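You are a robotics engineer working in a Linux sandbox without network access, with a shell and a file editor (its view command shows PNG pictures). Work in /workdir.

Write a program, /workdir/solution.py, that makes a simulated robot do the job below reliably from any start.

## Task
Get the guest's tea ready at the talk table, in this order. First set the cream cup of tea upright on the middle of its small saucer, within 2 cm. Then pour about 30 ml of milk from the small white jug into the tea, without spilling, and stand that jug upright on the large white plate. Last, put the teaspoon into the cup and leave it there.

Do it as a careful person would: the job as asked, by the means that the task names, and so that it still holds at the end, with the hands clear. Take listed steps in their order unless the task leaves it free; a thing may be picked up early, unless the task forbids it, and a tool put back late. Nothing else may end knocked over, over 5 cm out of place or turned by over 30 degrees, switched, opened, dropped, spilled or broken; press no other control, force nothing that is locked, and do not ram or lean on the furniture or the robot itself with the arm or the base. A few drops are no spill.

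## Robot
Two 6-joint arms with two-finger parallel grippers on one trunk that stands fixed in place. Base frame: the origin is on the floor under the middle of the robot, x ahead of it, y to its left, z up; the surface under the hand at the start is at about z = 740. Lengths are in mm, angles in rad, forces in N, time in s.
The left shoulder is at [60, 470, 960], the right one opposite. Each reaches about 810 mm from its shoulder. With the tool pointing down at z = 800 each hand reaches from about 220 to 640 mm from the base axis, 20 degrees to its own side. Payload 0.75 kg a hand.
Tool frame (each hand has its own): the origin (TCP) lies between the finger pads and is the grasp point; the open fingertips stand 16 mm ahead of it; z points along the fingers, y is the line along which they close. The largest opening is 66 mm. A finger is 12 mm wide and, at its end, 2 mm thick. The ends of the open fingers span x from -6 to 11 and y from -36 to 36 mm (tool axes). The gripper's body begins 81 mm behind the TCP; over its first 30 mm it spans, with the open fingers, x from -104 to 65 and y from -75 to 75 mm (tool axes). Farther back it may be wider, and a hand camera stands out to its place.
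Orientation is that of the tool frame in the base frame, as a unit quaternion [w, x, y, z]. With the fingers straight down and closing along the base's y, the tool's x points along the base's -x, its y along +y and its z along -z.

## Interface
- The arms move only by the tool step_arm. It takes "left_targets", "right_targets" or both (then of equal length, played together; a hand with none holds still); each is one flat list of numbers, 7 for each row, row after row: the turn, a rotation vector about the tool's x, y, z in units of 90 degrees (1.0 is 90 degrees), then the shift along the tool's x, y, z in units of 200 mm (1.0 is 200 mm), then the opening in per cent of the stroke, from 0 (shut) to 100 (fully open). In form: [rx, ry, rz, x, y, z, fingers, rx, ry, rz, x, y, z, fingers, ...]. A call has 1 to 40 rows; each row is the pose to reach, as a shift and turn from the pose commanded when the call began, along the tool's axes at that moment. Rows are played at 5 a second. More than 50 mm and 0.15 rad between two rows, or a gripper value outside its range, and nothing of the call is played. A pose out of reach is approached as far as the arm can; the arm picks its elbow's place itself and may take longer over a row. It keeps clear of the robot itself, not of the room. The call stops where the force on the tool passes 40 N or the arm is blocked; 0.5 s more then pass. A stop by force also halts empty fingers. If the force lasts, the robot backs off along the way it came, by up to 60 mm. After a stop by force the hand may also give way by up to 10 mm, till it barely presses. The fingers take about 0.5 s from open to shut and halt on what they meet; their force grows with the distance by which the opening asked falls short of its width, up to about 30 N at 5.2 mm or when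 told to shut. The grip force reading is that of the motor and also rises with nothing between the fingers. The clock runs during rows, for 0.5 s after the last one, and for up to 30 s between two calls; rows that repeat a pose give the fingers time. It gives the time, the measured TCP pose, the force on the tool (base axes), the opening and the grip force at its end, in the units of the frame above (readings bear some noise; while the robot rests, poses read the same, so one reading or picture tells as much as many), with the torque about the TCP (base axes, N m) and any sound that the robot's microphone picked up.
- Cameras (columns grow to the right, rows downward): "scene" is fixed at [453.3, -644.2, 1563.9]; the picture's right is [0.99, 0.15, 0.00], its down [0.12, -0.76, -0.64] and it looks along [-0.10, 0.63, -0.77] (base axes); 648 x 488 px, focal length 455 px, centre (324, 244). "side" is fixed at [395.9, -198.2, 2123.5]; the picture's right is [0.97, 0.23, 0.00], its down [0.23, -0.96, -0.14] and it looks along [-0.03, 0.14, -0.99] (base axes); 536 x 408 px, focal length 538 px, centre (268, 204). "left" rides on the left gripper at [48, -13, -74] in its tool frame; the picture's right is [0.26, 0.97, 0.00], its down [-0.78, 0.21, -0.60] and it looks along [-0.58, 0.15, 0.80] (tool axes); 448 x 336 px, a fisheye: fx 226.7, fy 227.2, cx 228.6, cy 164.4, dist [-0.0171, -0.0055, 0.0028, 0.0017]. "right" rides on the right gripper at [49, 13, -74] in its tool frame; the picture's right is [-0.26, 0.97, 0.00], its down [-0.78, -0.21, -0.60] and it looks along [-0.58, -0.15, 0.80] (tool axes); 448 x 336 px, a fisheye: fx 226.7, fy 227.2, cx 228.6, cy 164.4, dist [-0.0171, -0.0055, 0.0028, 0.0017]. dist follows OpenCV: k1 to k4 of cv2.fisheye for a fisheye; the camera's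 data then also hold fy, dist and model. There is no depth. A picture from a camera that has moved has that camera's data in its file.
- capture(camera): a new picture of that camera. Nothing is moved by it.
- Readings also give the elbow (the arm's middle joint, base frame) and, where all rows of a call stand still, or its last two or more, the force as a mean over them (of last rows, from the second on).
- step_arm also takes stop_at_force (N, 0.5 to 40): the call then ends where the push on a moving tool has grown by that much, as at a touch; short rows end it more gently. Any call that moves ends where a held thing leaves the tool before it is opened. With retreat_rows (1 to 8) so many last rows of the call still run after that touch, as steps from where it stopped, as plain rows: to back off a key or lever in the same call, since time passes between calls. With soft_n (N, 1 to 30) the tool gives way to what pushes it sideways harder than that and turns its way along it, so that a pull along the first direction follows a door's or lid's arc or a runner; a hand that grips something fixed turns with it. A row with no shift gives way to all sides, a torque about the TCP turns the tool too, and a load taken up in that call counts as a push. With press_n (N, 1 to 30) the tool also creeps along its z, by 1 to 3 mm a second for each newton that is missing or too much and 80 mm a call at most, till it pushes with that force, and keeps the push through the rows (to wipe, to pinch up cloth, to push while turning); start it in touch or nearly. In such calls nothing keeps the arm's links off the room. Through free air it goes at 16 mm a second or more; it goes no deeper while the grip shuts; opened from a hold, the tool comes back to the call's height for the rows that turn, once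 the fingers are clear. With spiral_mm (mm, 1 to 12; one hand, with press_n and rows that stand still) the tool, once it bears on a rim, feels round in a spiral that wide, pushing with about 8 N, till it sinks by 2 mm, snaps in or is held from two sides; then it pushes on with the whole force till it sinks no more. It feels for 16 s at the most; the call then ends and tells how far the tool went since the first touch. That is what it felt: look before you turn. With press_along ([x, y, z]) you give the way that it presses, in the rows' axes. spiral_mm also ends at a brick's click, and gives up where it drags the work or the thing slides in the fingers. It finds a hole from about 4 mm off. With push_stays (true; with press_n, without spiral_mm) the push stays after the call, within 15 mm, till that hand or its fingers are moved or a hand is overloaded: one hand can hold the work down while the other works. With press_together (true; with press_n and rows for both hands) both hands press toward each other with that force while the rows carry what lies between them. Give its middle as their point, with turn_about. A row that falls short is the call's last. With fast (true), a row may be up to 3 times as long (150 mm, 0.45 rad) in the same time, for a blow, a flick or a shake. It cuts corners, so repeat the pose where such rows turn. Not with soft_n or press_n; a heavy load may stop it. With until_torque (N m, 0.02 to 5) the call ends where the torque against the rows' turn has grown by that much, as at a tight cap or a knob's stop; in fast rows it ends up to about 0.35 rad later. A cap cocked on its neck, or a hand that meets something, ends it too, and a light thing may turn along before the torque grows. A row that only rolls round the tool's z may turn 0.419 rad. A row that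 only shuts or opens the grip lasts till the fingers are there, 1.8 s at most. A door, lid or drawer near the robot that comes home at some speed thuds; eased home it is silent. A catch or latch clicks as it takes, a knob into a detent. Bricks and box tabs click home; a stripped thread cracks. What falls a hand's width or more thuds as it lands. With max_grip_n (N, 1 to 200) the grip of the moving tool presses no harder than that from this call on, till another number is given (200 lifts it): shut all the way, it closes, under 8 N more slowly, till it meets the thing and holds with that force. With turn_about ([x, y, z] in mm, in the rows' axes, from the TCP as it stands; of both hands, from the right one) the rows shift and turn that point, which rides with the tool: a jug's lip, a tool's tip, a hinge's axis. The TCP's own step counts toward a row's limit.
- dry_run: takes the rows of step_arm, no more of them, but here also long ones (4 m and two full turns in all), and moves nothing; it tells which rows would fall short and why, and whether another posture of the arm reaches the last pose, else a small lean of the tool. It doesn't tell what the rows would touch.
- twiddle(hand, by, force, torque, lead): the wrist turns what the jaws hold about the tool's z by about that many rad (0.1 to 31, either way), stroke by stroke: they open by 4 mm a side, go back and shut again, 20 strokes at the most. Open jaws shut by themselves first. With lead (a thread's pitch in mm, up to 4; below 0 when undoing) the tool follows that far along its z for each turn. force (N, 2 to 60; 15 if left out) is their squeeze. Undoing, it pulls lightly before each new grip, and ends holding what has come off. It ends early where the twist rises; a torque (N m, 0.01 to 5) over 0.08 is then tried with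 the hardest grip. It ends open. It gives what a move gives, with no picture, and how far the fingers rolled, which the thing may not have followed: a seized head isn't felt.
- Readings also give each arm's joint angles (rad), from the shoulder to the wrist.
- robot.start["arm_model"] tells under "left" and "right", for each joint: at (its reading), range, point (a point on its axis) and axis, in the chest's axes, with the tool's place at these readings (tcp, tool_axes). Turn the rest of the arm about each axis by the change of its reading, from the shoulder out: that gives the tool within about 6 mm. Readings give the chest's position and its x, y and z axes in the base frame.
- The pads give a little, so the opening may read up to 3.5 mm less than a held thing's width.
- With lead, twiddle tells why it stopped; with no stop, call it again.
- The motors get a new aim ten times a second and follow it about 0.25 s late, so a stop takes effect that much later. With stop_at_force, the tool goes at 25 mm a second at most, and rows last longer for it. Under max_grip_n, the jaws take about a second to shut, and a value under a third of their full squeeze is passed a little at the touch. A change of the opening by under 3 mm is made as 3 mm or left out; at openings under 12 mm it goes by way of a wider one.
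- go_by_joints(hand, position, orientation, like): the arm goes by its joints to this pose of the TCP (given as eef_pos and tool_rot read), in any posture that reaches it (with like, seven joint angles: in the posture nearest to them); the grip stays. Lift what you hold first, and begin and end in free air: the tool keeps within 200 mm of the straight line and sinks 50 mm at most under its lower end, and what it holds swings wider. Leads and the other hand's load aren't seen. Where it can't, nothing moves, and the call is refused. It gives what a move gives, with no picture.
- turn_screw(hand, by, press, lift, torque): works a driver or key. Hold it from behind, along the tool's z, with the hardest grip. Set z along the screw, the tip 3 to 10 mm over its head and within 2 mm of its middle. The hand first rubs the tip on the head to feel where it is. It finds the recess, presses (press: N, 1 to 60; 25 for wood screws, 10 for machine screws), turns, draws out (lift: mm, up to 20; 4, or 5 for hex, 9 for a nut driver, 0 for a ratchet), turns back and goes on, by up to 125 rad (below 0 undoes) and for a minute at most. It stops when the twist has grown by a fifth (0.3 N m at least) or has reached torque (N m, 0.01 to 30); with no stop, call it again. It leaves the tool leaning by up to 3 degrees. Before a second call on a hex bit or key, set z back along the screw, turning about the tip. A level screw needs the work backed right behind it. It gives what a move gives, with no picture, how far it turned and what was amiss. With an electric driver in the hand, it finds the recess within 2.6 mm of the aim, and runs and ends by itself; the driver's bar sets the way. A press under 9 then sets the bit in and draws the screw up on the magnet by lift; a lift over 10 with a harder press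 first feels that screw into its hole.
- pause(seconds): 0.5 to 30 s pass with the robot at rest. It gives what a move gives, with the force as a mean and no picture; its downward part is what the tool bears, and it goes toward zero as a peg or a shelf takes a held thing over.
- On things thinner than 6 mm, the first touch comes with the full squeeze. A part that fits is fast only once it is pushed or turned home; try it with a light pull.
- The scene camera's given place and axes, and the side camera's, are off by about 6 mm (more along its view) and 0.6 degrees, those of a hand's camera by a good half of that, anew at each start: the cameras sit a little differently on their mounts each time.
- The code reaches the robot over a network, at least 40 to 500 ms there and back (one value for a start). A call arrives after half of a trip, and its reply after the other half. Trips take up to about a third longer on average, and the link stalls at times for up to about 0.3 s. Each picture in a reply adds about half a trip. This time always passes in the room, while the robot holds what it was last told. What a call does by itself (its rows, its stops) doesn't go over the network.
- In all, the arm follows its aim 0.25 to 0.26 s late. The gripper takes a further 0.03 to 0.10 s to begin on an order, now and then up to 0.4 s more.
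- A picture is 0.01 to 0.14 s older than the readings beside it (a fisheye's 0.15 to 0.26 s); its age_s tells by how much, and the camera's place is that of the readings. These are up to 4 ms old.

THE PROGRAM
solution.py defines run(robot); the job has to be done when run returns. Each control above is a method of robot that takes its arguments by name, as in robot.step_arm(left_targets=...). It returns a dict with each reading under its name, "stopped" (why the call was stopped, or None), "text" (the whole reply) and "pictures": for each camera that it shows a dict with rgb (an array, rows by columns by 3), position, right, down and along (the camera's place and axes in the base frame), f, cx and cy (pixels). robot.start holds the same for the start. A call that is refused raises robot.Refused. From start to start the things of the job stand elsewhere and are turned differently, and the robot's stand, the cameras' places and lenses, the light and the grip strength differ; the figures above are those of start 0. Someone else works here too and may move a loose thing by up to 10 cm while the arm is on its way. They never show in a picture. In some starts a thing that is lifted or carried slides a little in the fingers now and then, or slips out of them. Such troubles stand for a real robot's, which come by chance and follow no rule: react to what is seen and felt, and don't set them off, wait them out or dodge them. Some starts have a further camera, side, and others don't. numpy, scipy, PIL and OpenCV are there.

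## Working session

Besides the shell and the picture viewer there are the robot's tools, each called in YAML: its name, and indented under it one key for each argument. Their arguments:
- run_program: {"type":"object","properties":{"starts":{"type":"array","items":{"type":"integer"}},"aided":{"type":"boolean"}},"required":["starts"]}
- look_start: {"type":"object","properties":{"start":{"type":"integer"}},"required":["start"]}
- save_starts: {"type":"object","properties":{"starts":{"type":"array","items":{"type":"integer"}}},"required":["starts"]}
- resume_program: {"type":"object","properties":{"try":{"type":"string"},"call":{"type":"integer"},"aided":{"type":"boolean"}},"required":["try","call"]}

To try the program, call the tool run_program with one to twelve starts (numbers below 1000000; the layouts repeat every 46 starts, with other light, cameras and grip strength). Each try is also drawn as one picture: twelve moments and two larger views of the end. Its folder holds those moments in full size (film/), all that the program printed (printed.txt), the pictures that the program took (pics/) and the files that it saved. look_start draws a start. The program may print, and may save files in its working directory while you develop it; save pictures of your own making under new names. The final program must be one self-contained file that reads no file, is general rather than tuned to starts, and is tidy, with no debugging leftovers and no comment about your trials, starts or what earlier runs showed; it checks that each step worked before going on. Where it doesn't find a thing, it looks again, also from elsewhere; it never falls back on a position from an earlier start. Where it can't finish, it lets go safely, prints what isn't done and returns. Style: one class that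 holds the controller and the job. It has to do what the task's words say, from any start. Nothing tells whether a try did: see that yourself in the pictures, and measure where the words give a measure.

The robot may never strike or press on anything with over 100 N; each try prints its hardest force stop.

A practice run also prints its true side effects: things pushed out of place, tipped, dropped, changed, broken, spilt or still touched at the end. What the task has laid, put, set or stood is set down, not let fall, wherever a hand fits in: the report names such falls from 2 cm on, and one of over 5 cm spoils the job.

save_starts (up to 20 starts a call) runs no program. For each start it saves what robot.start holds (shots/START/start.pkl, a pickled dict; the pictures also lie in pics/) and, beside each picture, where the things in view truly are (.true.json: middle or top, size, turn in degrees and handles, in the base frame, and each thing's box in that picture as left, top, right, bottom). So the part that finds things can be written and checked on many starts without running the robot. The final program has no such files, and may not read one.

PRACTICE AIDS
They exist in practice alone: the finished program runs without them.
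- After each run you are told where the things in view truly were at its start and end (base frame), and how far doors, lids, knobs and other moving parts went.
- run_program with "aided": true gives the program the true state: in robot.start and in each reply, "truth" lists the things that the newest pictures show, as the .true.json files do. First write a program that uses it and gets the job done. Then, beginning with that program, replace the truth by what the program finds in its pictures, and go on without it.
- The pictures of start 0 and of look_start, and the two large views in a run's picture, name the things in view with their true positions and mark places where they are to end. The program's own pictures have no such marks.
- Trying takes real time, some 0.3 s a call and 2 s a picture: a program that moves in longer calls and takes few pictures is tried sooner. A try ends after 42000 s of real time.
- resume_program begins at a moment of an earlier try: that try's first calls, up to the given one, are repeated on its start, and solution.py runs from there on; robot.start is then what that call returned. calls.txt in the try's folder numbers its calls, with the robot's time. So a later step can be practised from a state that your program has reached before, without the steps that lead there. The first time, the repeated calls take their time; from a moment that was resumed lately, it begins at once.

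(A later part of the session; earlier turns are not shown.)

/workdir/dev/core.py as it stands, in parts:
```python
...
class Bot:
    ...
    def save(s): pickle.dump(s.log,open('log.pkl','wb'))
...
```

View /workdir/runs/043_start36/film.png

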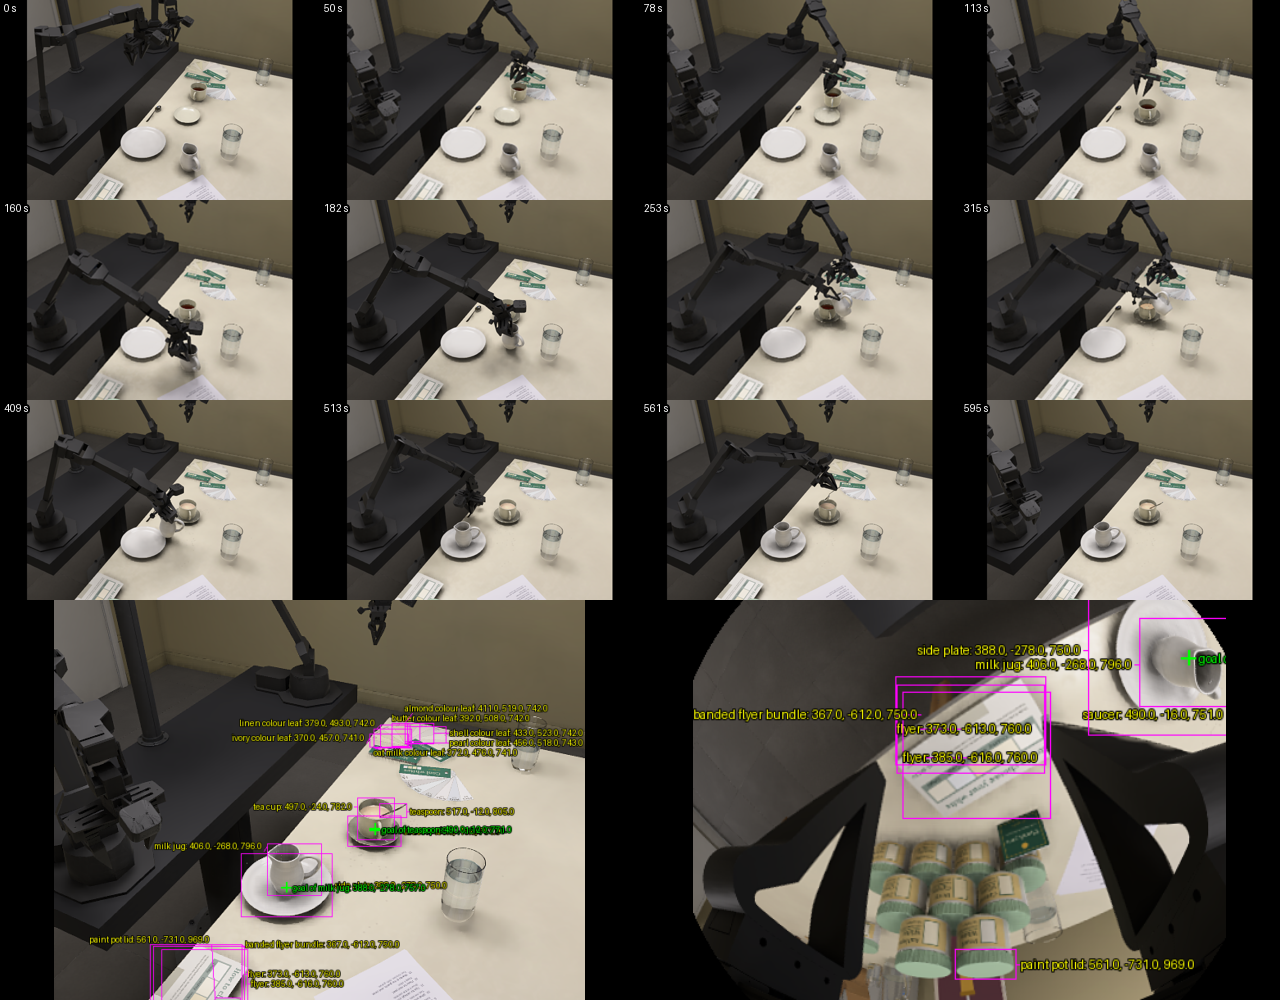

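View /workdir/runs/043_start39/film.png

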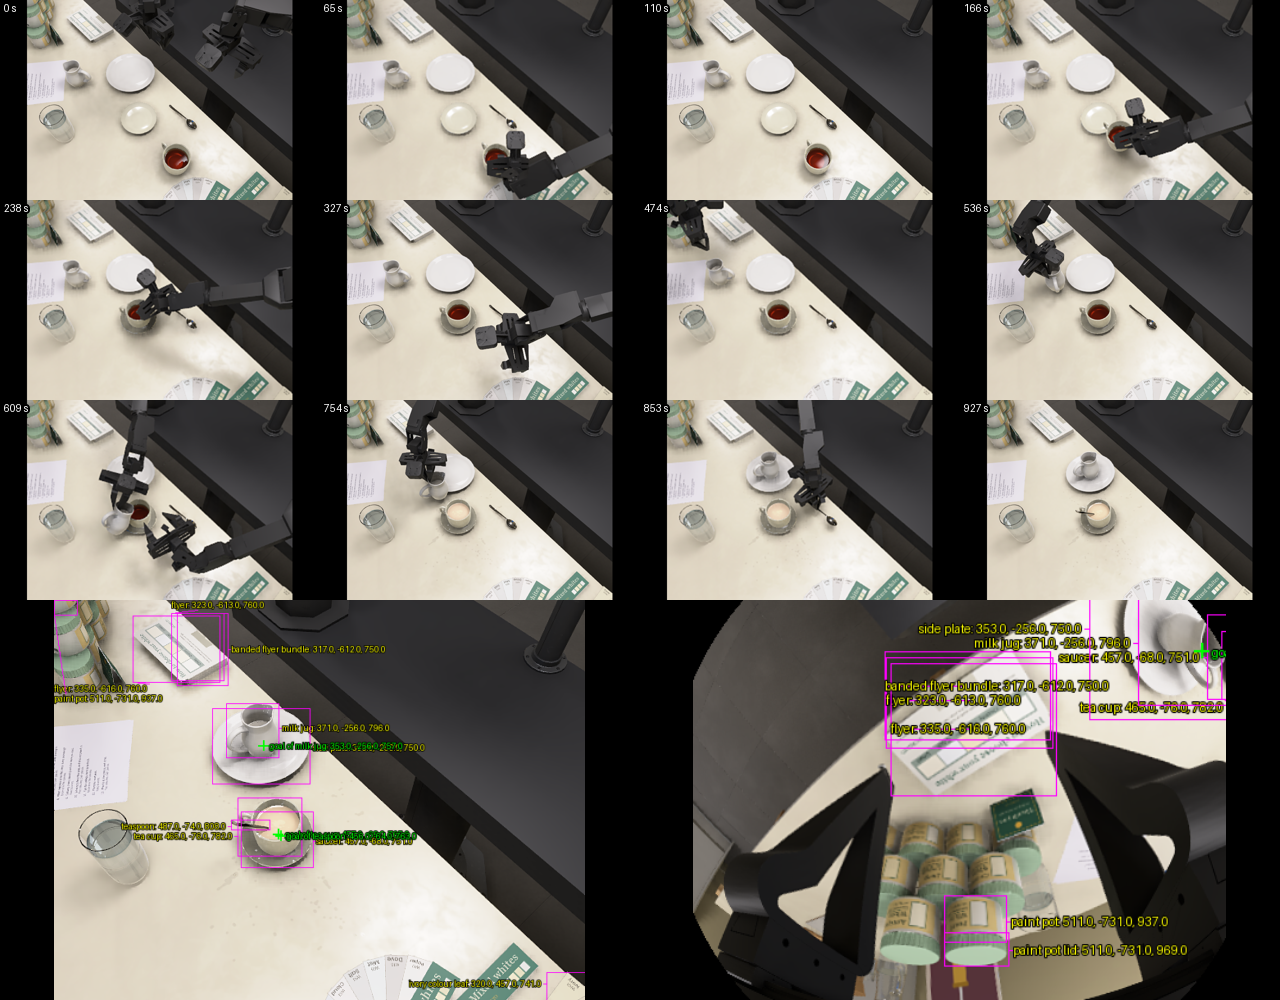

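View /workdir/runs/043_start37/film.png

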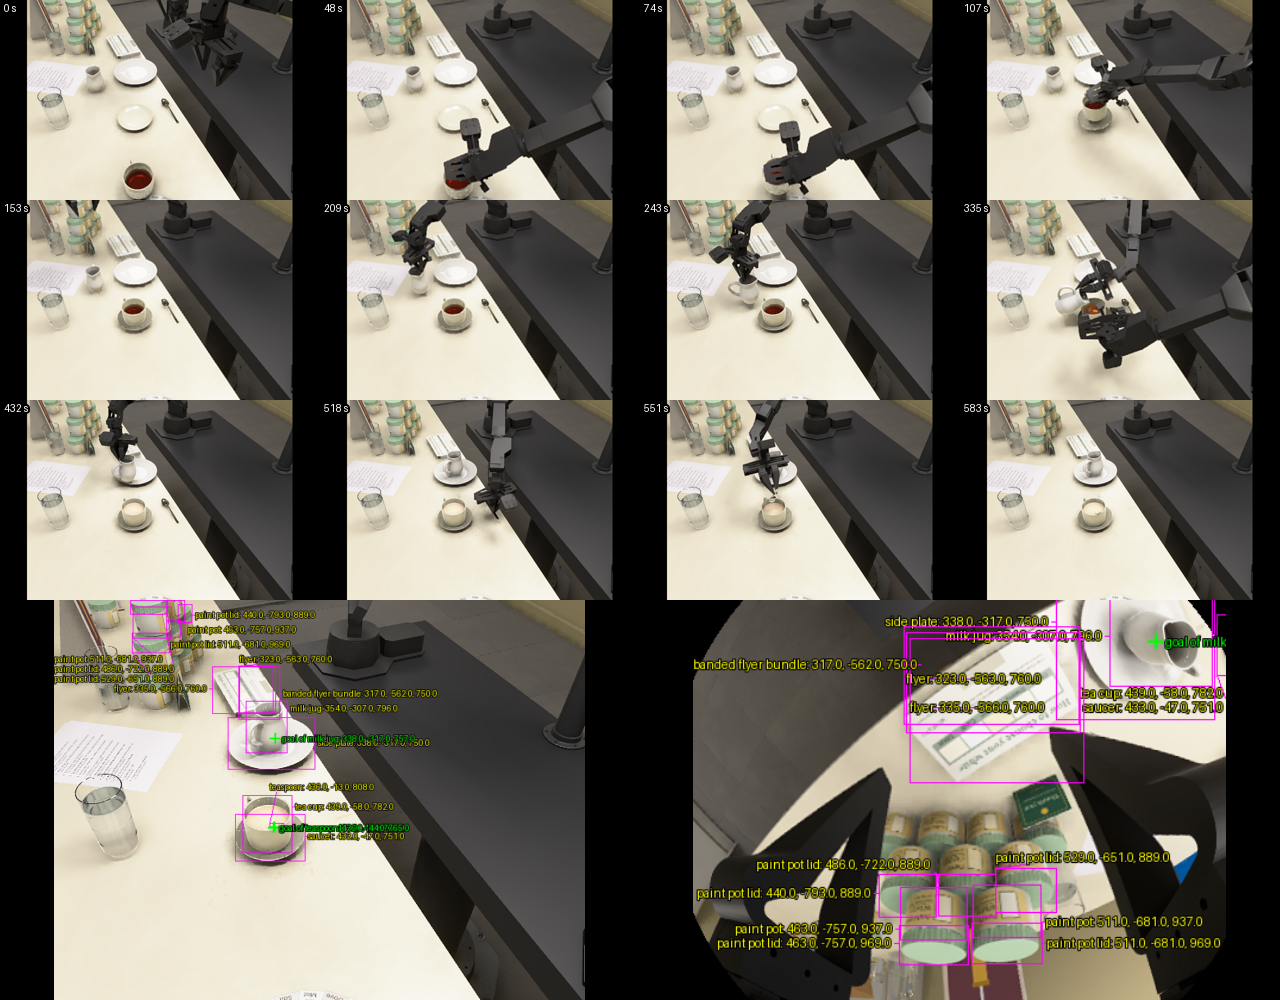

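View /workdir/runs/043_start38/film.png

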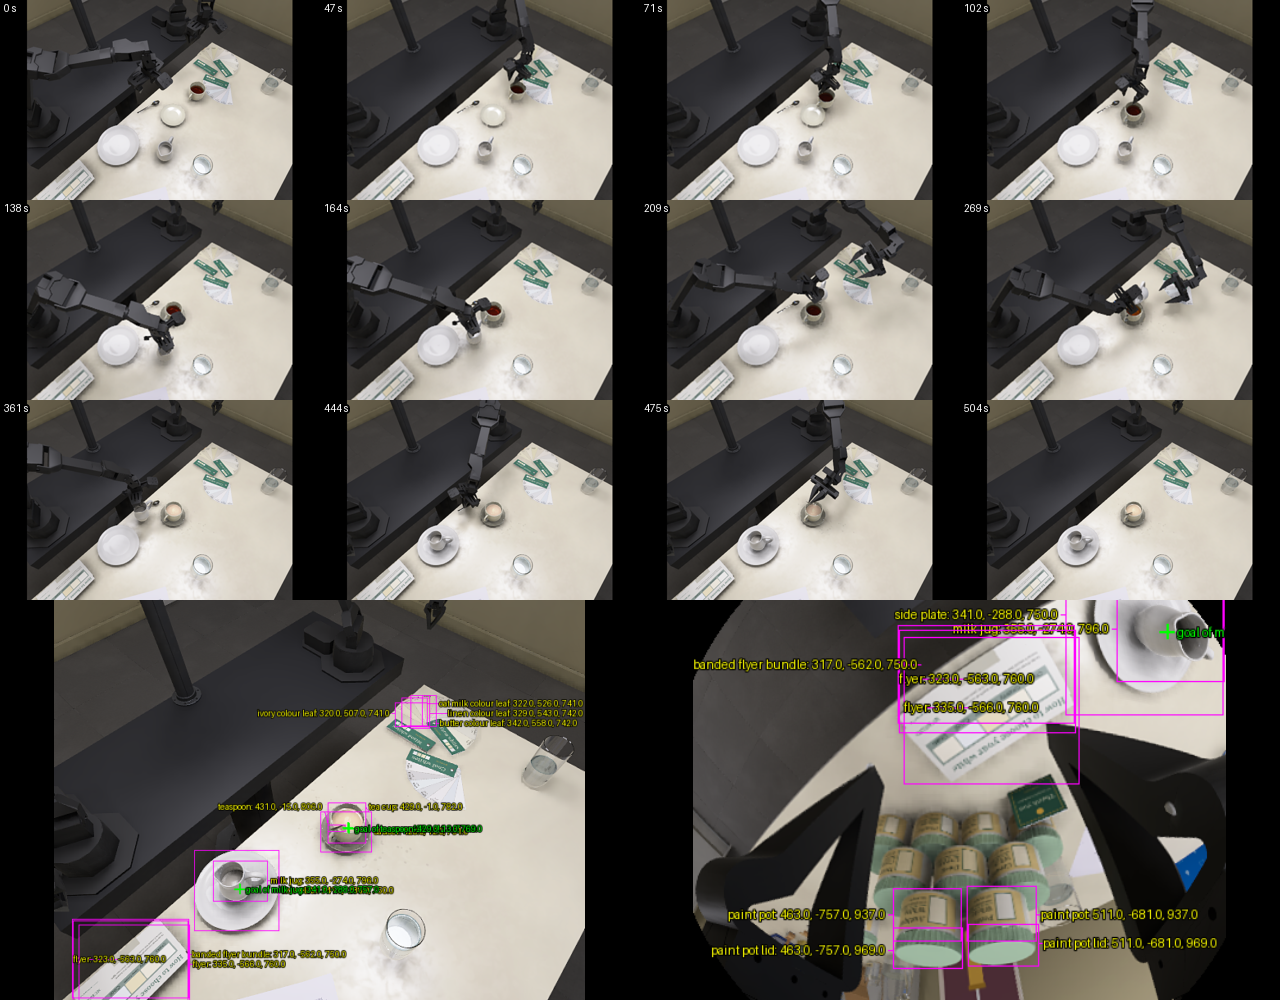

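View /workdir/runs/043_start40/film.png

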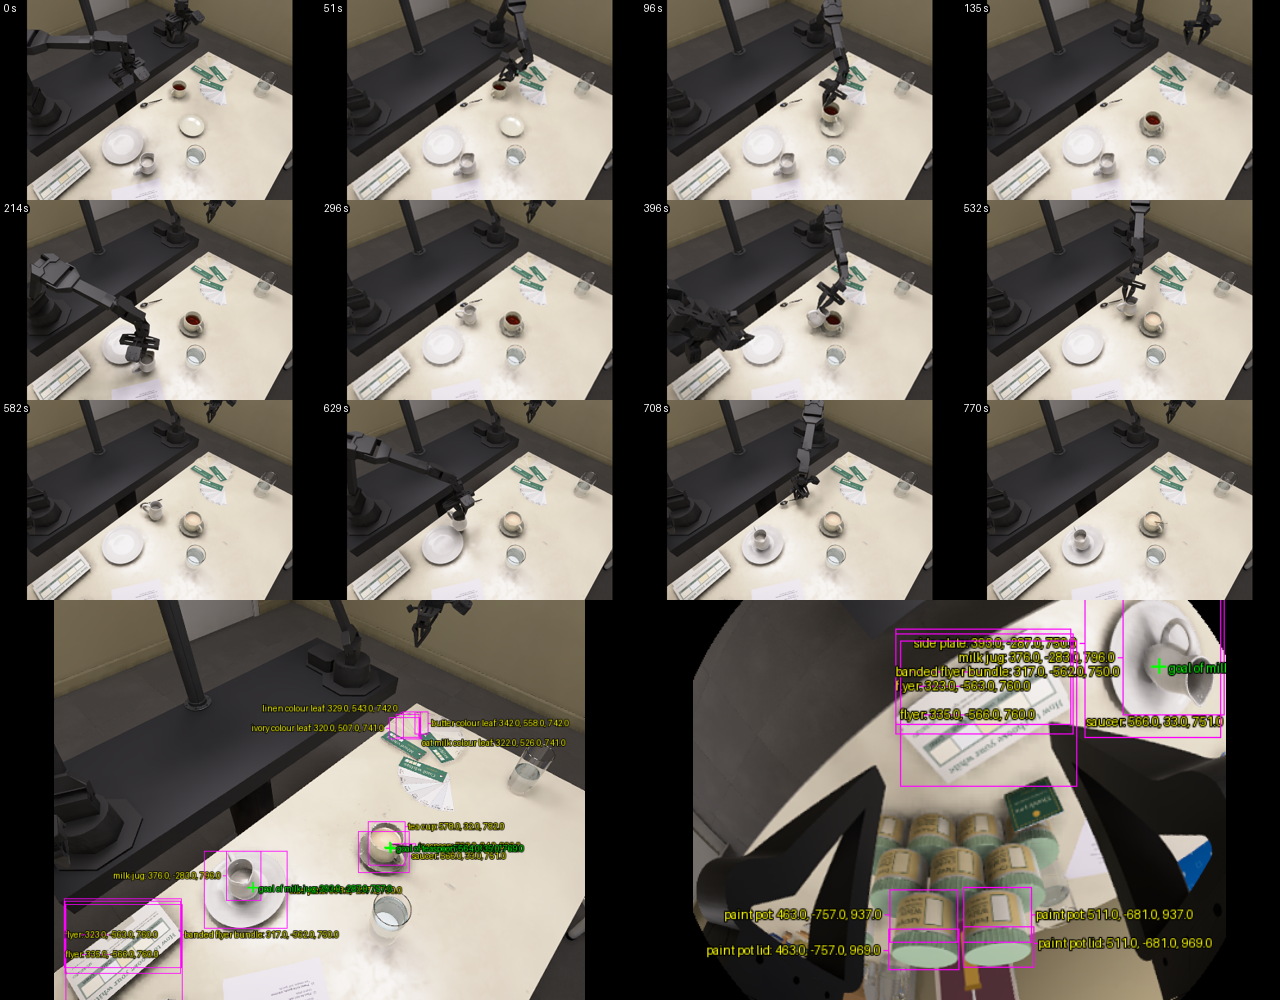

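```bash
cd /workdir; export OMP_NUM_THREADS=1; ls runs/043_start37/film; ls runs/043_start37/pics | tail -12; python3 -c "
from PIL import Image
import glob
f=sorted(glob.glob('runs/043_start37/film/*.png'))[-1]
im=Image.open(f); print(im.size)
w,h=im.size
a=im.crop((int(w*.27),int(h*.42),int(w*.55),int(h*.75))).resize((640,560),Image.LANCZOS)
hs=[g for g in sorted(glob.glob('runs/043_start37/pics/*.png')) if 'right' in g or 'left' in g]
b=Image.open(hs[-1]).resize((746,560)); print(hs[-1])
o=Image.new('RGB',(1386,560)); o.paste(a,(0,0)); o.paste(b,(640,0)); o.save('/tmp/z37.png')
"
```

```text
00_0s.png
01_48s.png
02_74s.png
03_107s.png
04_153s.png
05_209s.png
06_243s.png
07_335s.png
08_432s.png
09_518s.png
10_551s.png
11_583s.png
315_right.json
315_right.png
320_right.json
320_right.png
322_scene.json
322_scene.png
330_right.json
330_right.png
335_scene.json
335_scene.png
337_side.json
337_side.png
(640, 400)
runs/043_start37/pics/330_right.png
```

View /tmp/z37.png

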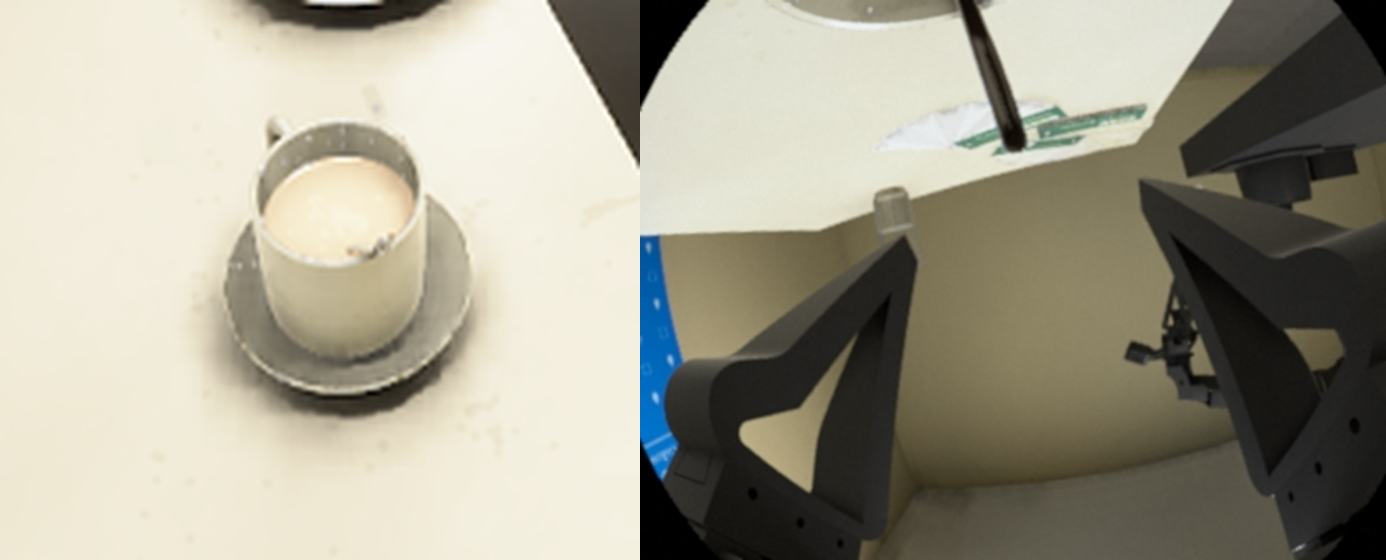

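run_program:
  starts: [41,42,43,44,45]

```text
start 41: the program ran to its end; ended at 700 s after 355 calls; force stops 0; side effects: none; picture: runs/044_start41/film.png
truly, at the start (base frame, mm): tea cup middle [462.0, 123.0, 777.0], turned -90.0 degrees; saucer middle [501.0, -87.0, 751.0], turned -164.0 degrees; milk jug middle [641.0, -327.0, 790.0], turned 27.0 degrees; side plate middle [433.0, -325.0, 750.0], turned -171.0 degrees; teaspoon middle [345.0, -55.0, 747.0], turned 113.0 degrees; mixed whites fan deck cover middle [407.0, 365.0, 747.0], turned to 0.0 degrees (shut 0.0, open 360.0); snow colour leaf middle [407.0, 364.0, 746.0], turned to 0.0 degrees (shut 0.0, open 360.0); chalk colour leaf middle [407.0, 364.0, 744.0], turned to 0.0 degrees (shut 0.0, open 360.0); almond colour leaf middle [407.0, 364.0, 743.0], turned to 0.0 degrees (shut 0.0, open 360.0); oat milk colour leaf middle [407.0, 364.0, 742.0], turned to 0.0 degrees (shut 0.0, open 360.0); mixed whites fan deck middle [407.0, 365.0, 745.0], turned 180.0 degrees
truly, at the end (base frame, mm): tea cup middle [507.0, -96.0, 782.0], turned -59.0 degrees; saucer middle [501.0, -87.0, 751.0], turned -164.0 degrees; milk jug middle [443.0, -308.0, 796.0], turned 60.0 degrees; side plate middle [433.0, -325.0, 750.0], turned -171.0 degrees; teaspoon middle [531.0, -83.0, 808.0], turned 177.0 degrees; flyer middle [373.0, -613.0, 760.0], its own corners [[322.0, -507.0, 760.0], [319.0, -717.0, 760.0], [424.0, -719.0, 760.0], [427.0, -509.0, 760.0]], 100% lying open; flyer middle [385.0, -616.0, 760.0], its own corners [[330.0, -512.0, 760.0], [335.0, -722.0, 760.0], [440.0, -720.0, 760.0], [435.0, -510.0, 760.0]], 100% lying open; banded flyer bundle middle [367.0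, -612.0, 750.0], turned -90.0 degrees; linen colour leaf middle [379.0, 493.0, 742.0], turned to -0.0 degrees (shut 0.0, open 360.0); oat milk colour leaf middle [372.0, 476.0, 741.0], turned to -0.0 degrees (shut 0.0, open 360.0); butter colour leaf middle [392.0, 508.0, 742.0], turned to -0.0 degrees (shut 0.0, open 360.0); ivory colour leaf middle [370.0, 457.0, 741.0], turned to -0.0 degrees (shut 0.0, open 360.0); almond colour leaf middle [411.0, 519.0, 742.0], turned to -0.0 degrees (shut 0.0, open 360.0); shell colour leaf middle [433.0, 523.0, 742.0], turned to -0.0 degrees (shut 0.0, open 360.0); pearl colour leaf middle [456.0, 518.0, 743.0], turned to 0.0 degrees (shut 0.0, open 360.0); paint pot lid middle [561.0, -731.0, 969.0], turned -96.0 degrees
truly, parts that move: mixed whites fan deck cover turns from 0 (shut) to 360 (open) degrees: 0 at the start, 0 to 0 on the way, 0 at the end; snow colour leaf turns from 0 (shut) to 360 (open) degrees: 0 at the start, 0 to 0 on the way, 0 at the end; chalk colour leaf turns from 0 (shut) to 360 (open) degrees: 0 at the start, 0 to 0 on the way, 0 at the end; almond colour leaf turns from 0 (shut) to 360 (open) degrees: 0 at the start, 0 to 0 on the way, -0 at the end; oat milk colour leaf turns from 0 (shut) to 360 (open) degrees: 0 at the start, 0 to 0 on the way, -0 at the end; linen colour leaf turns from 0 (shut) to 360 (open) degrees: -0 at the start, -0 to -0 on the way, -0 at the end; butter colour leaf turns from 0 (shut) to 360 (open) degrees: -0 at the start, -0 to -0 on the way, -0 at the end; ivory colour leaf turns from 0 (shut) to 360 (open) degrees: -0 at the start, -0 to -0 on the way, -0 at the end
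The tea is ready, with about 31 ml of milk.

start 42: the program ran to its end; ended at 592 s after 288 calls; force stops 0; side effects: none; picture: runs/044_start42/film.png
truly, at the start (base frame, mm): tea cup middle [481.0, 142.0, 777.0], turned -90.0 degrees; saucer middle [477.0, -4.0, 751.0], turned -84.0 degrees; milk jug middle [559.0, -284.0, 790.0], turned 51.0 degrees; side plate middle [364.0, -201.0, 750.0], turned 85.0 degrees; teaspoon middle [309.0, 102.0, 747.0], turned 128.0 degrees
truly, at the end (base frame, mm): tea cup middle [484.0, -13.0, 782.0], turned -45.0 degrees; saucer middle [477.0, -4.0, 751.0], turned -84.0 degrees; milk jug middle [380.0, -207.0, 796.0], turned -30.0 degrees; side plate middle [364.0, -201.0, 750.0], turned 85.0 degrees; teaspoon middle [482.0, -31.0, 806.0], turned 106.0 degrees; flyer middle [323.0, -563.0, 760.0], its own corners [[272.0, -457.0, 760.0], [269.0, -667.0, 760.0], [374.0, -669.0, 760.0], [377.0, -459.0, 760.0]], 100% lying open; flyer middle [335.0, -566.0, 760.0], its own corners [[280.0, -462.0, 760.0], [285.0, -672.0, 760.0], [390.0, -670.0, 760.0], [385.0, -460.0, 760.0]], 100% lying open; banded flyer bundle middle [317.0, -562.0, 750.0], turned -90.0 degrees; paint pot lid middle [511.0, -681.0, 969.0], turned -96.0 degrees; paint pot lid middle [463.0, -757.0, 969.0], turned -110.0 degrees; paint pot middle [511.0, -681.0, 937.0], turned -96.0 degrees; paint pot middle [463.0, -757.0, 937.0], turned -110.0 degrees; paint pot lid middle [486.0, -722.0, 889.0], turned -109.0 degrees; paint pot lid middle [529.0, -651.0, 889.0], turned -92.0 degrees; paint pot lid middle [440.0, -793.0, 889.0], turned -98.0 degrees; paint pot middle [486.0, -722.0, 858.0], turned -109.0 degrees
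truly, parts that move: linen colour leaf turns from 0 (shut) to 360 (open) degrees: -0 at the start, -0 to -0 on the way, -0 at the end; oat milk colour leaf turns from 0 (shut) to 360 (open) degrees: -0 at the start, -0 to -0 on the way, -0 at the end; butter colour leaf turns from 0 (shut) to 360 (open) degrees: -0 at the start, -0 to -0 on the way, -0 at the end; ivory colour leaf turns from 0 (shut) to 360 (open) degrees: -0 at the start, -0 to -0 on the way, -0 at the end; almond colour leaf turns from 0 (shut) to 360 (open) degrees: -0 at the start, -0 to -0 on the way, -0 at the end; shell colour leaf turns from 0 (shut) to 360 (open) degrees: -0 at the start, -0 to -0 on the way, -0 at the end; pearl colour leaf turns from 0 (shut) to 360 (open) degrees: 0 at the start, 0 to 0 on the way, 0 at the end; chalk colour leaf turns from 0 (shut) to 360 (open) degrees: 0 at the start, 0 to 0 on the way, 0 at the end
The tea is ready, with about 28 ml of milk.

start 43: the program ran to its end; ended at 593 s after 294 calls; force stops 0; side effects: none; picture: runs/044_start43/film.png
truly, at the start (base frame, mm): tea cup middle [438.0, 180.0, 777.0], turned -90.0 degrees; saucer middle [469.0, -12.0, 751.0], turned 126.0 degrees; milk jug middle [591.0, -203.0, 790.0], turned -173.0 degrees; side plate middle [373.0, -245.0, 750.0], turned -71.0 degrees; teaspoon middle [313.0, 22.0, 747.0], turned 95.0 degrees; dove colour leaf middle [486.0, 388.0, 742.0], turned to 0.0 degrees (shut 0.0, open 360.0); mist colour leaf middle [500.0, 378.0, 742.0], turned to 0.0 degrees (shut 0.0, open 360.0); paper colour leaf middle [475.0, 401.0, 743.0], turned to 0.0 degrees (shut 0.0, open 360.0); salt colour leaf middle [516.0, 373.0, 742.0], turned to 0.0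 degrees (shut 0.0, open 360.0); cloud colour leaf middle [534.0, 372.0, 741.0], turned to 0.0 degrees (shut 0.0, open 360.0); cool whites fan deck cover middle [467.0, 418.0, 743.0], turned to 0.0 degrees (shut 0.0, open 360.0); frost colour leaf middle [550.0, 376.0, 741.0], turned to -0.0 degrees (shut 0.0, open 360.0); salt colour leaf middle [357.0, 464.0, 747.0], turned to 0.0 degrees (shut 0.0, open 360.0); mixed whites fan deck cover middle [357.0, 465.0, 747.0], turned to 0.0 degrees (shut 0.0, open 360.0); snow colour leaf middle [357.0, 464.0, 746.0], turned to 0.0 degrees (shut 0.0, open 360.0); chalk colour leaf middle [357.0, 464.0, 744.0], turned to 0.0 degrees (shut 0.0, open 360.0)
truly, at the end (base frame, mm): tea cup middle [479.0, -22.0, 782.0], turned -44.0 degrees; saucer middle [469.0, -12.0, 751.0], turned 126.0 degrees; milk jug middle [365.0, -229.0, 796.0], turned 122.0 degrees; side plate middle [373.0, -245.0, 750.0], turned -71.0 degrees; teaspoon middle [498.0, -9.0, 806.0], turned -179.0 degrees; paint pot lid middle [463.0, -707.0, 969.0], turned -110.0 degrees; paint pot lid middle [511.0, -631.0, 969.0], turned -96.0 degrees; paint pot middle [463.0, -707.0, 937.0], turned -110.0 degrees; paint pot middle [511.0, -631.0, 937.0], turned -96.0 degrees; flyer middle [323.0, -513.0, 760.0], its own corners [[272.0, -407.0, 760.0], [269.0, -617.0, 760.0], [374.0, -619.0, 760.0], [377.0, -409.0, 760.0]], 100% lying open; flyer middle [335.0, -516.0, 760.0], its own corners [[280.0, -412.0, 760.0], [285.0, -622.0, 760.0], [390.0, -620.0, 760.0], [385.0, -410.0, 760.0]], 100% lying open; paint pot lid middle [486.0, -672.0, 889.0], turned -109.0 degrees; paint pot lid middle [440.0, -743.0, 889.0], turned -98.0 degrees; banded flyer bundle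 middle [317.0, -512.0, 750.0], turned -90.0 degrees; ivory colour leaf middle [320.0, 557.0, 741.0], turned to -0.0 degrees (shut 0.0, open 360.0); oat milk colour leaf middle [322.0, 576.0, 741.0], turned to -0.0 degrees (shut 0.0, open 360.0)
truly, parts that move: dove colour leaf turns from 0 (shut) to 360 (open) degrees: 0 at the start, 0 to 0 on the way, 0 at the end; mist colour leaf turns from 0 (shut) to 360 (open) degrees: 0 at the start, 0 to 0 on the way, 0 at the end; paper colour leaf turns from 0 (shut) to 360 (open) degrees: 0 at the start, 0 to 0 on the way, 0 at the end; salt colour leaf turns from 0 (shut) to 360 (open) degrees: 0 at the start, 0 to 0 on the way, 0 at the end; cloud colour leaf turns from 0 (shut) to 360 (open) degrees: 0 at the start, 0 to 0 on the way, 0 at the end; cool whites fan deck cover turns from 0 (shut) to 360 (open) degrees: 0 at the start, 0 to 0 on the way, 0 at the end; frost colour leaf turns from 0 (shut) to 360 (open) degrees: -0 at the start, -0 to -0 on the way, -0 at the end; salt colour leaf turns from 0 (shut) to 360 (open) degrees: 0 at the start, 0 to 0 on the way, 0 at the end
The tea is ready, with about 28 ml of milk.

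start 44: the program ran to its end; ended at 614 s after 283 calls; force stops 0; side effects: none; picture: runs/044_start44/film.png
truly, at the start (base frame, mm): tea cup middle [388.0, 130.0, 777.0], turned -90.0 degrees; saucer middle [478.0, -29.0, 751.0], turned -114.0 degrees; milk jug middle [490.0, -215.0, 790.0], turned 92.0 degrees; side plate middle [292.0, -303.0, 750.0], turned 167.0 degrees; teaspoon middle [261.0, -56.0, 747.0], turned -59.0 degrees; mist colour leaf middle [450.0, 328.0, 742.0], turned to 0.0 degrees (shut 0.0, open 360.0); dove colour leaf middle [436.0, 338.0, 742.0], turned to 0.0 degrees (shut 0.0, open 360.0); salt colour leaf middle [466.0, 323.0, 742.0], turned to 0.0 degrees (shut 0.0, open 360.0); paper colour leaf middle [424.0, 351.0, 743.0], turned to 0.0 degrees (shut 0.0, open 360.0); cloud colour leaf middle [484.0, 322.0, 741.0], turned to 0.0 degrees (shut 0.0, open 360.0); cool whites fan deck cover middle [417.0, 368.0, 743.0], turned to 0.0 degrees (shut 0.0, open 360.0); frost colour leaf middle [500.0, 326.0, 741.0], turned to -0.0 degrees (shut 0.0, open 360.0); cool whites fan deck middle [417.0, 368.0, 743.0], turned -165.0 degrees; snow colour leaf middle [515.0, 335.0, 741.0], turned to -0.0 degrees (shut 0.0, open 360.0); mixed whites fan deck cover middle [307.0, 415.0, 747.0], turned to 0.0 degrees (shut 0.0, open 360.0); salt colour leaf middle [307.0, 414.0, 747.0], turned to 0.0 degrees (shut 0.0, open 360.0)
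truly, at the end (base frame, mm): tea cup middle [488.0, -38.0, 782.0], turned -45.0 degrees; saucer middle [478.0, -29.0, 751.0], turned -114.0 degrees; milk jug middle [311.0, -301.0, 796.0], turned 1.0 degrees; side plate middle [292.0, -303.0, 750.0], turned 167.0 degrees; teaspoon middle [485.0, 2.0, 807.0], turned -109.0 degrees; paint pot lid middle [461.0, -681.0, 969.0], turned -96.0 degrees; paint pot middle [461.0, -681.0, 937.0], turned -96.0 degrees; paint pot lid middle [413.0, -757.0, 969.0], turned -110.0 degrees; flyer middle [273.0, -563.0, 760.0], its own corners [[222.0, -457.0, 760.0], [219.0, -667.0, 760.0], [324.0, -669.0, 760.0], [327.0, -459.0, 760.0]], 100% lying open; flyer middle [285.0, -566.0, 760.0], its own corners [[230.0, -462.0, 760.0], [235.0, -672.0, 760.0], [340.0, -670.0, 760.0], [335.0, -460.0, 760.0]], 100% lying open; paint pot middle [413.0, -757.0, 937.0], turned -110.0 degrees; paint pot lid middle [479.0, -651.0, 889.0], turned -92.0 degrees; paint pot lid middle [436.0, -722.0, 889.0], turned -109.0 degrees; banded flyer bundle middle [267.0, -562.0, 750.0], turned -90.0 degrees; linen colour leaf middle [279.0, 543.0, 742.0], turned to -0.0 degrees (shut 0.0, open 360.0); oat milk colour leaf middle [272.0, 526.0, 741.0], turned to -0.0 degrees (shut 0.0, open 360.0)
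truly, parts that move: mist colour leaf turns from 0 (shut) to 360 (open) degrees: 0 at the start, 0 to 0 on the way, 0 at the end; dove colour leaf turns from 0 (shut) to 360 (open) degrees: 0 at the start, 0 to 0 on the way, 0 at the end; salt colour leaf turns from 0 (shut) to 360 (open) degrees: 0 at the start, 0 to 0 on the way, 0 at the end; paper colour leaf turns from 0 (shut) to 360 (open) degrees: 0 at the start, 0 to 0 on the way, 0 at the end; cloud colour leaf turns from 0 (shut) to 360 (open) degrees: 0 at the start, 0 to 0 on the way, 0 at the end; cool whites fan deck cover turns from 0 (shut) to 360 (open) degrees: 0 at the start, 0 to 0 on the way, 0 at the end; frost colour leaf turns from 0 (shut) to 360 (open) degrees: -0 at the start, -0 to -0 on the way, -0 at the end; snow colour leaf turns from 0 (shut) to 360 (open) degrees: -0 at the start, -0 to -0 on the way, -0 at the end
The tea is ready, with about 27 ml of milk.

start 45: the program ran to its end; ended at 589 s after 303 calls; force stops 0; side effects: none; picture: runs/044_start45/film.png
truly, at the start (base frame, mm): tea cup middle [310.0, 137.0, 777.0], turned -90.0 degrees; saucer middle [513.0, -21.0, 751.0], turned 141.0 degrees; milk jug middle [583.0, -246.0, 790.0], turned 10.0 degrees; side plate middle [360.0, -276.0, 750.0], turned 35.0 degrees; teaspoon middle [293.0, -8.0, 747.0], turned -45.0 degrees; dove colour leaf middle [486.0, 338.0, 742.0], turned to 0.0 degrees (shut 0.0, open 360.0); mist colour leaf middle [500.0, 328.0, 742.0], turned to 0.0 degrees (shut 0.0, open 360.0); paper colour leaf middle [474.0, 351.0, 743.0], turned to 0.0 degrees (shut 0.0, open 360.0); salt colour leaf middle [516.0, 323.0, 742.0], turned to 0.0 degrees (shut 0.0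, open 360.0); cool whites fan deck cover middle [467.0, 368.0, 743.0], turned to 0.0 degrees (shut 0.0, open 360.0); cool whites fan deck middle [467.0, 368.0, 743.0], turned -165.0 degrees; cloud colour leaf middle [534.0, 322.0, 741.0], turned to 0.0 degrees (shut 0.0, open 360.0); salt colour leaf middle [357.0, 414.0, 747.0], turned to 0.0 degrees (shut 0.0, open 360.0); mixed whites fan deck cover middle [357.0, 415.0, 747.0], turned to 0.0 degrees (shut 0.0, open 360.0); snow colour leaf middle [357.0, 414.0, 746.0], turned to 0.0 degrees (shut 0.0, open 360.0); chalk colour leaf middle [357.0, 414.0, 744.0], turned to 0.0 degrees (shut 0.0, open 360.0)
truly, at the end (base frame, mm): tea cup middle [522.0, -28.0, 782.0], turned -34.0 degrees; saucer middle [513.0, -21.0, 751.0], turned 141.0 degrees; milk jug middle [376.0, -265.0, 796.0], turned 30.0 degrees; side plate middle [360.0, -276.0, 750.0], turned 35.0 degrees; teaspoon middle [512.0, 9.0, 806.0], turned -89.0 degrees; flyer middle [323.0, -563.0, 760.0], its own corners [[272.0, -457.0, 760.0], [269.0, -667.0, 760.0], [374.0, -669.0, 760.0], [377.0, -459.0, 760.0]], 100% lying open; flyer middle [335.0, -566.0, 760.0], its own corners [[280.0, -462.0, 760.0], [285.0, -672.0, 760.0], [390.0, -670.0, 760.0], [385.0, -460.0, 760.0]], 100% lying open; banded flyer bundle middle [317.0, -562.0, 750.0], turned -90.0 degrees; paint pot lid middle [511.0, -681.0, 969.0], turned -96.0 degrees; paint pot lid middle [463.0, -757.0, 969.0], turned -110.0 degrees; linen colour leaf middle [329.0, 543.0, 742.0], turned to -0.0 degrees (shut 0.0, open 360.0); oat milk colour leaf middle [322.0, 526.0, 741.0], turned to -0.0 degrees (shut 0.0, open 360.0); paint pot middle [511.0, -681.0, 937.0], turned -96.0 degrees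; butter colour leaf middle [342.0, 558.0, 742.0], turned to -0.0 degrees (shut 0.0, open 360.0); ivory colour leaf middle [320.0, 507.0, 741.0], turned to -0.0 degrees (shut 0.0, open 360.0); paint pot middle [463.0, -757.0, 937.0], turned -110.0 degrees
truly, parts that move: dove colour leaf turns from 0 (shut) to 360 (open) degrees: 0 at the start, 0 to 0 on the way, 0 at the end; mist colour leaf turns from 0 (shut) to 360 (open) degrees: 0 at the start, 0 to 0 on the way, 0 at the end; paper colour leaf turns from 0 (shut) to 360 (open) degrees: 0 at the start, 0 to 0 on the way, 0 at the end; salt colour leaf turns from 0 (shut) to 360 (open) degrees: 0 at the start, 0 to 0 on the way, 0 at the end; cool whites fan deck cover turns from 0 (shut) to 360 (open) degrees: 0 at the start, 0 to 0 on the way, 0 at the end; cloud colour leaf turns from 0 (shut) to 360 (open) degrees: 0 at the start, 0 to 0 on the way, 0 at the end; salt colour leaf turns from 0 (shut) to 360 (open) degrees: 0 at the start, 0 to 0 on the way, 0 at the end; mixed whites fan deck cover turns from 0 (shut) to 360 (open) degrees: 0 at the start, 0 to 0 on the way, 0 at the end
The tea is ready, with about 29 ml of milk.
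```

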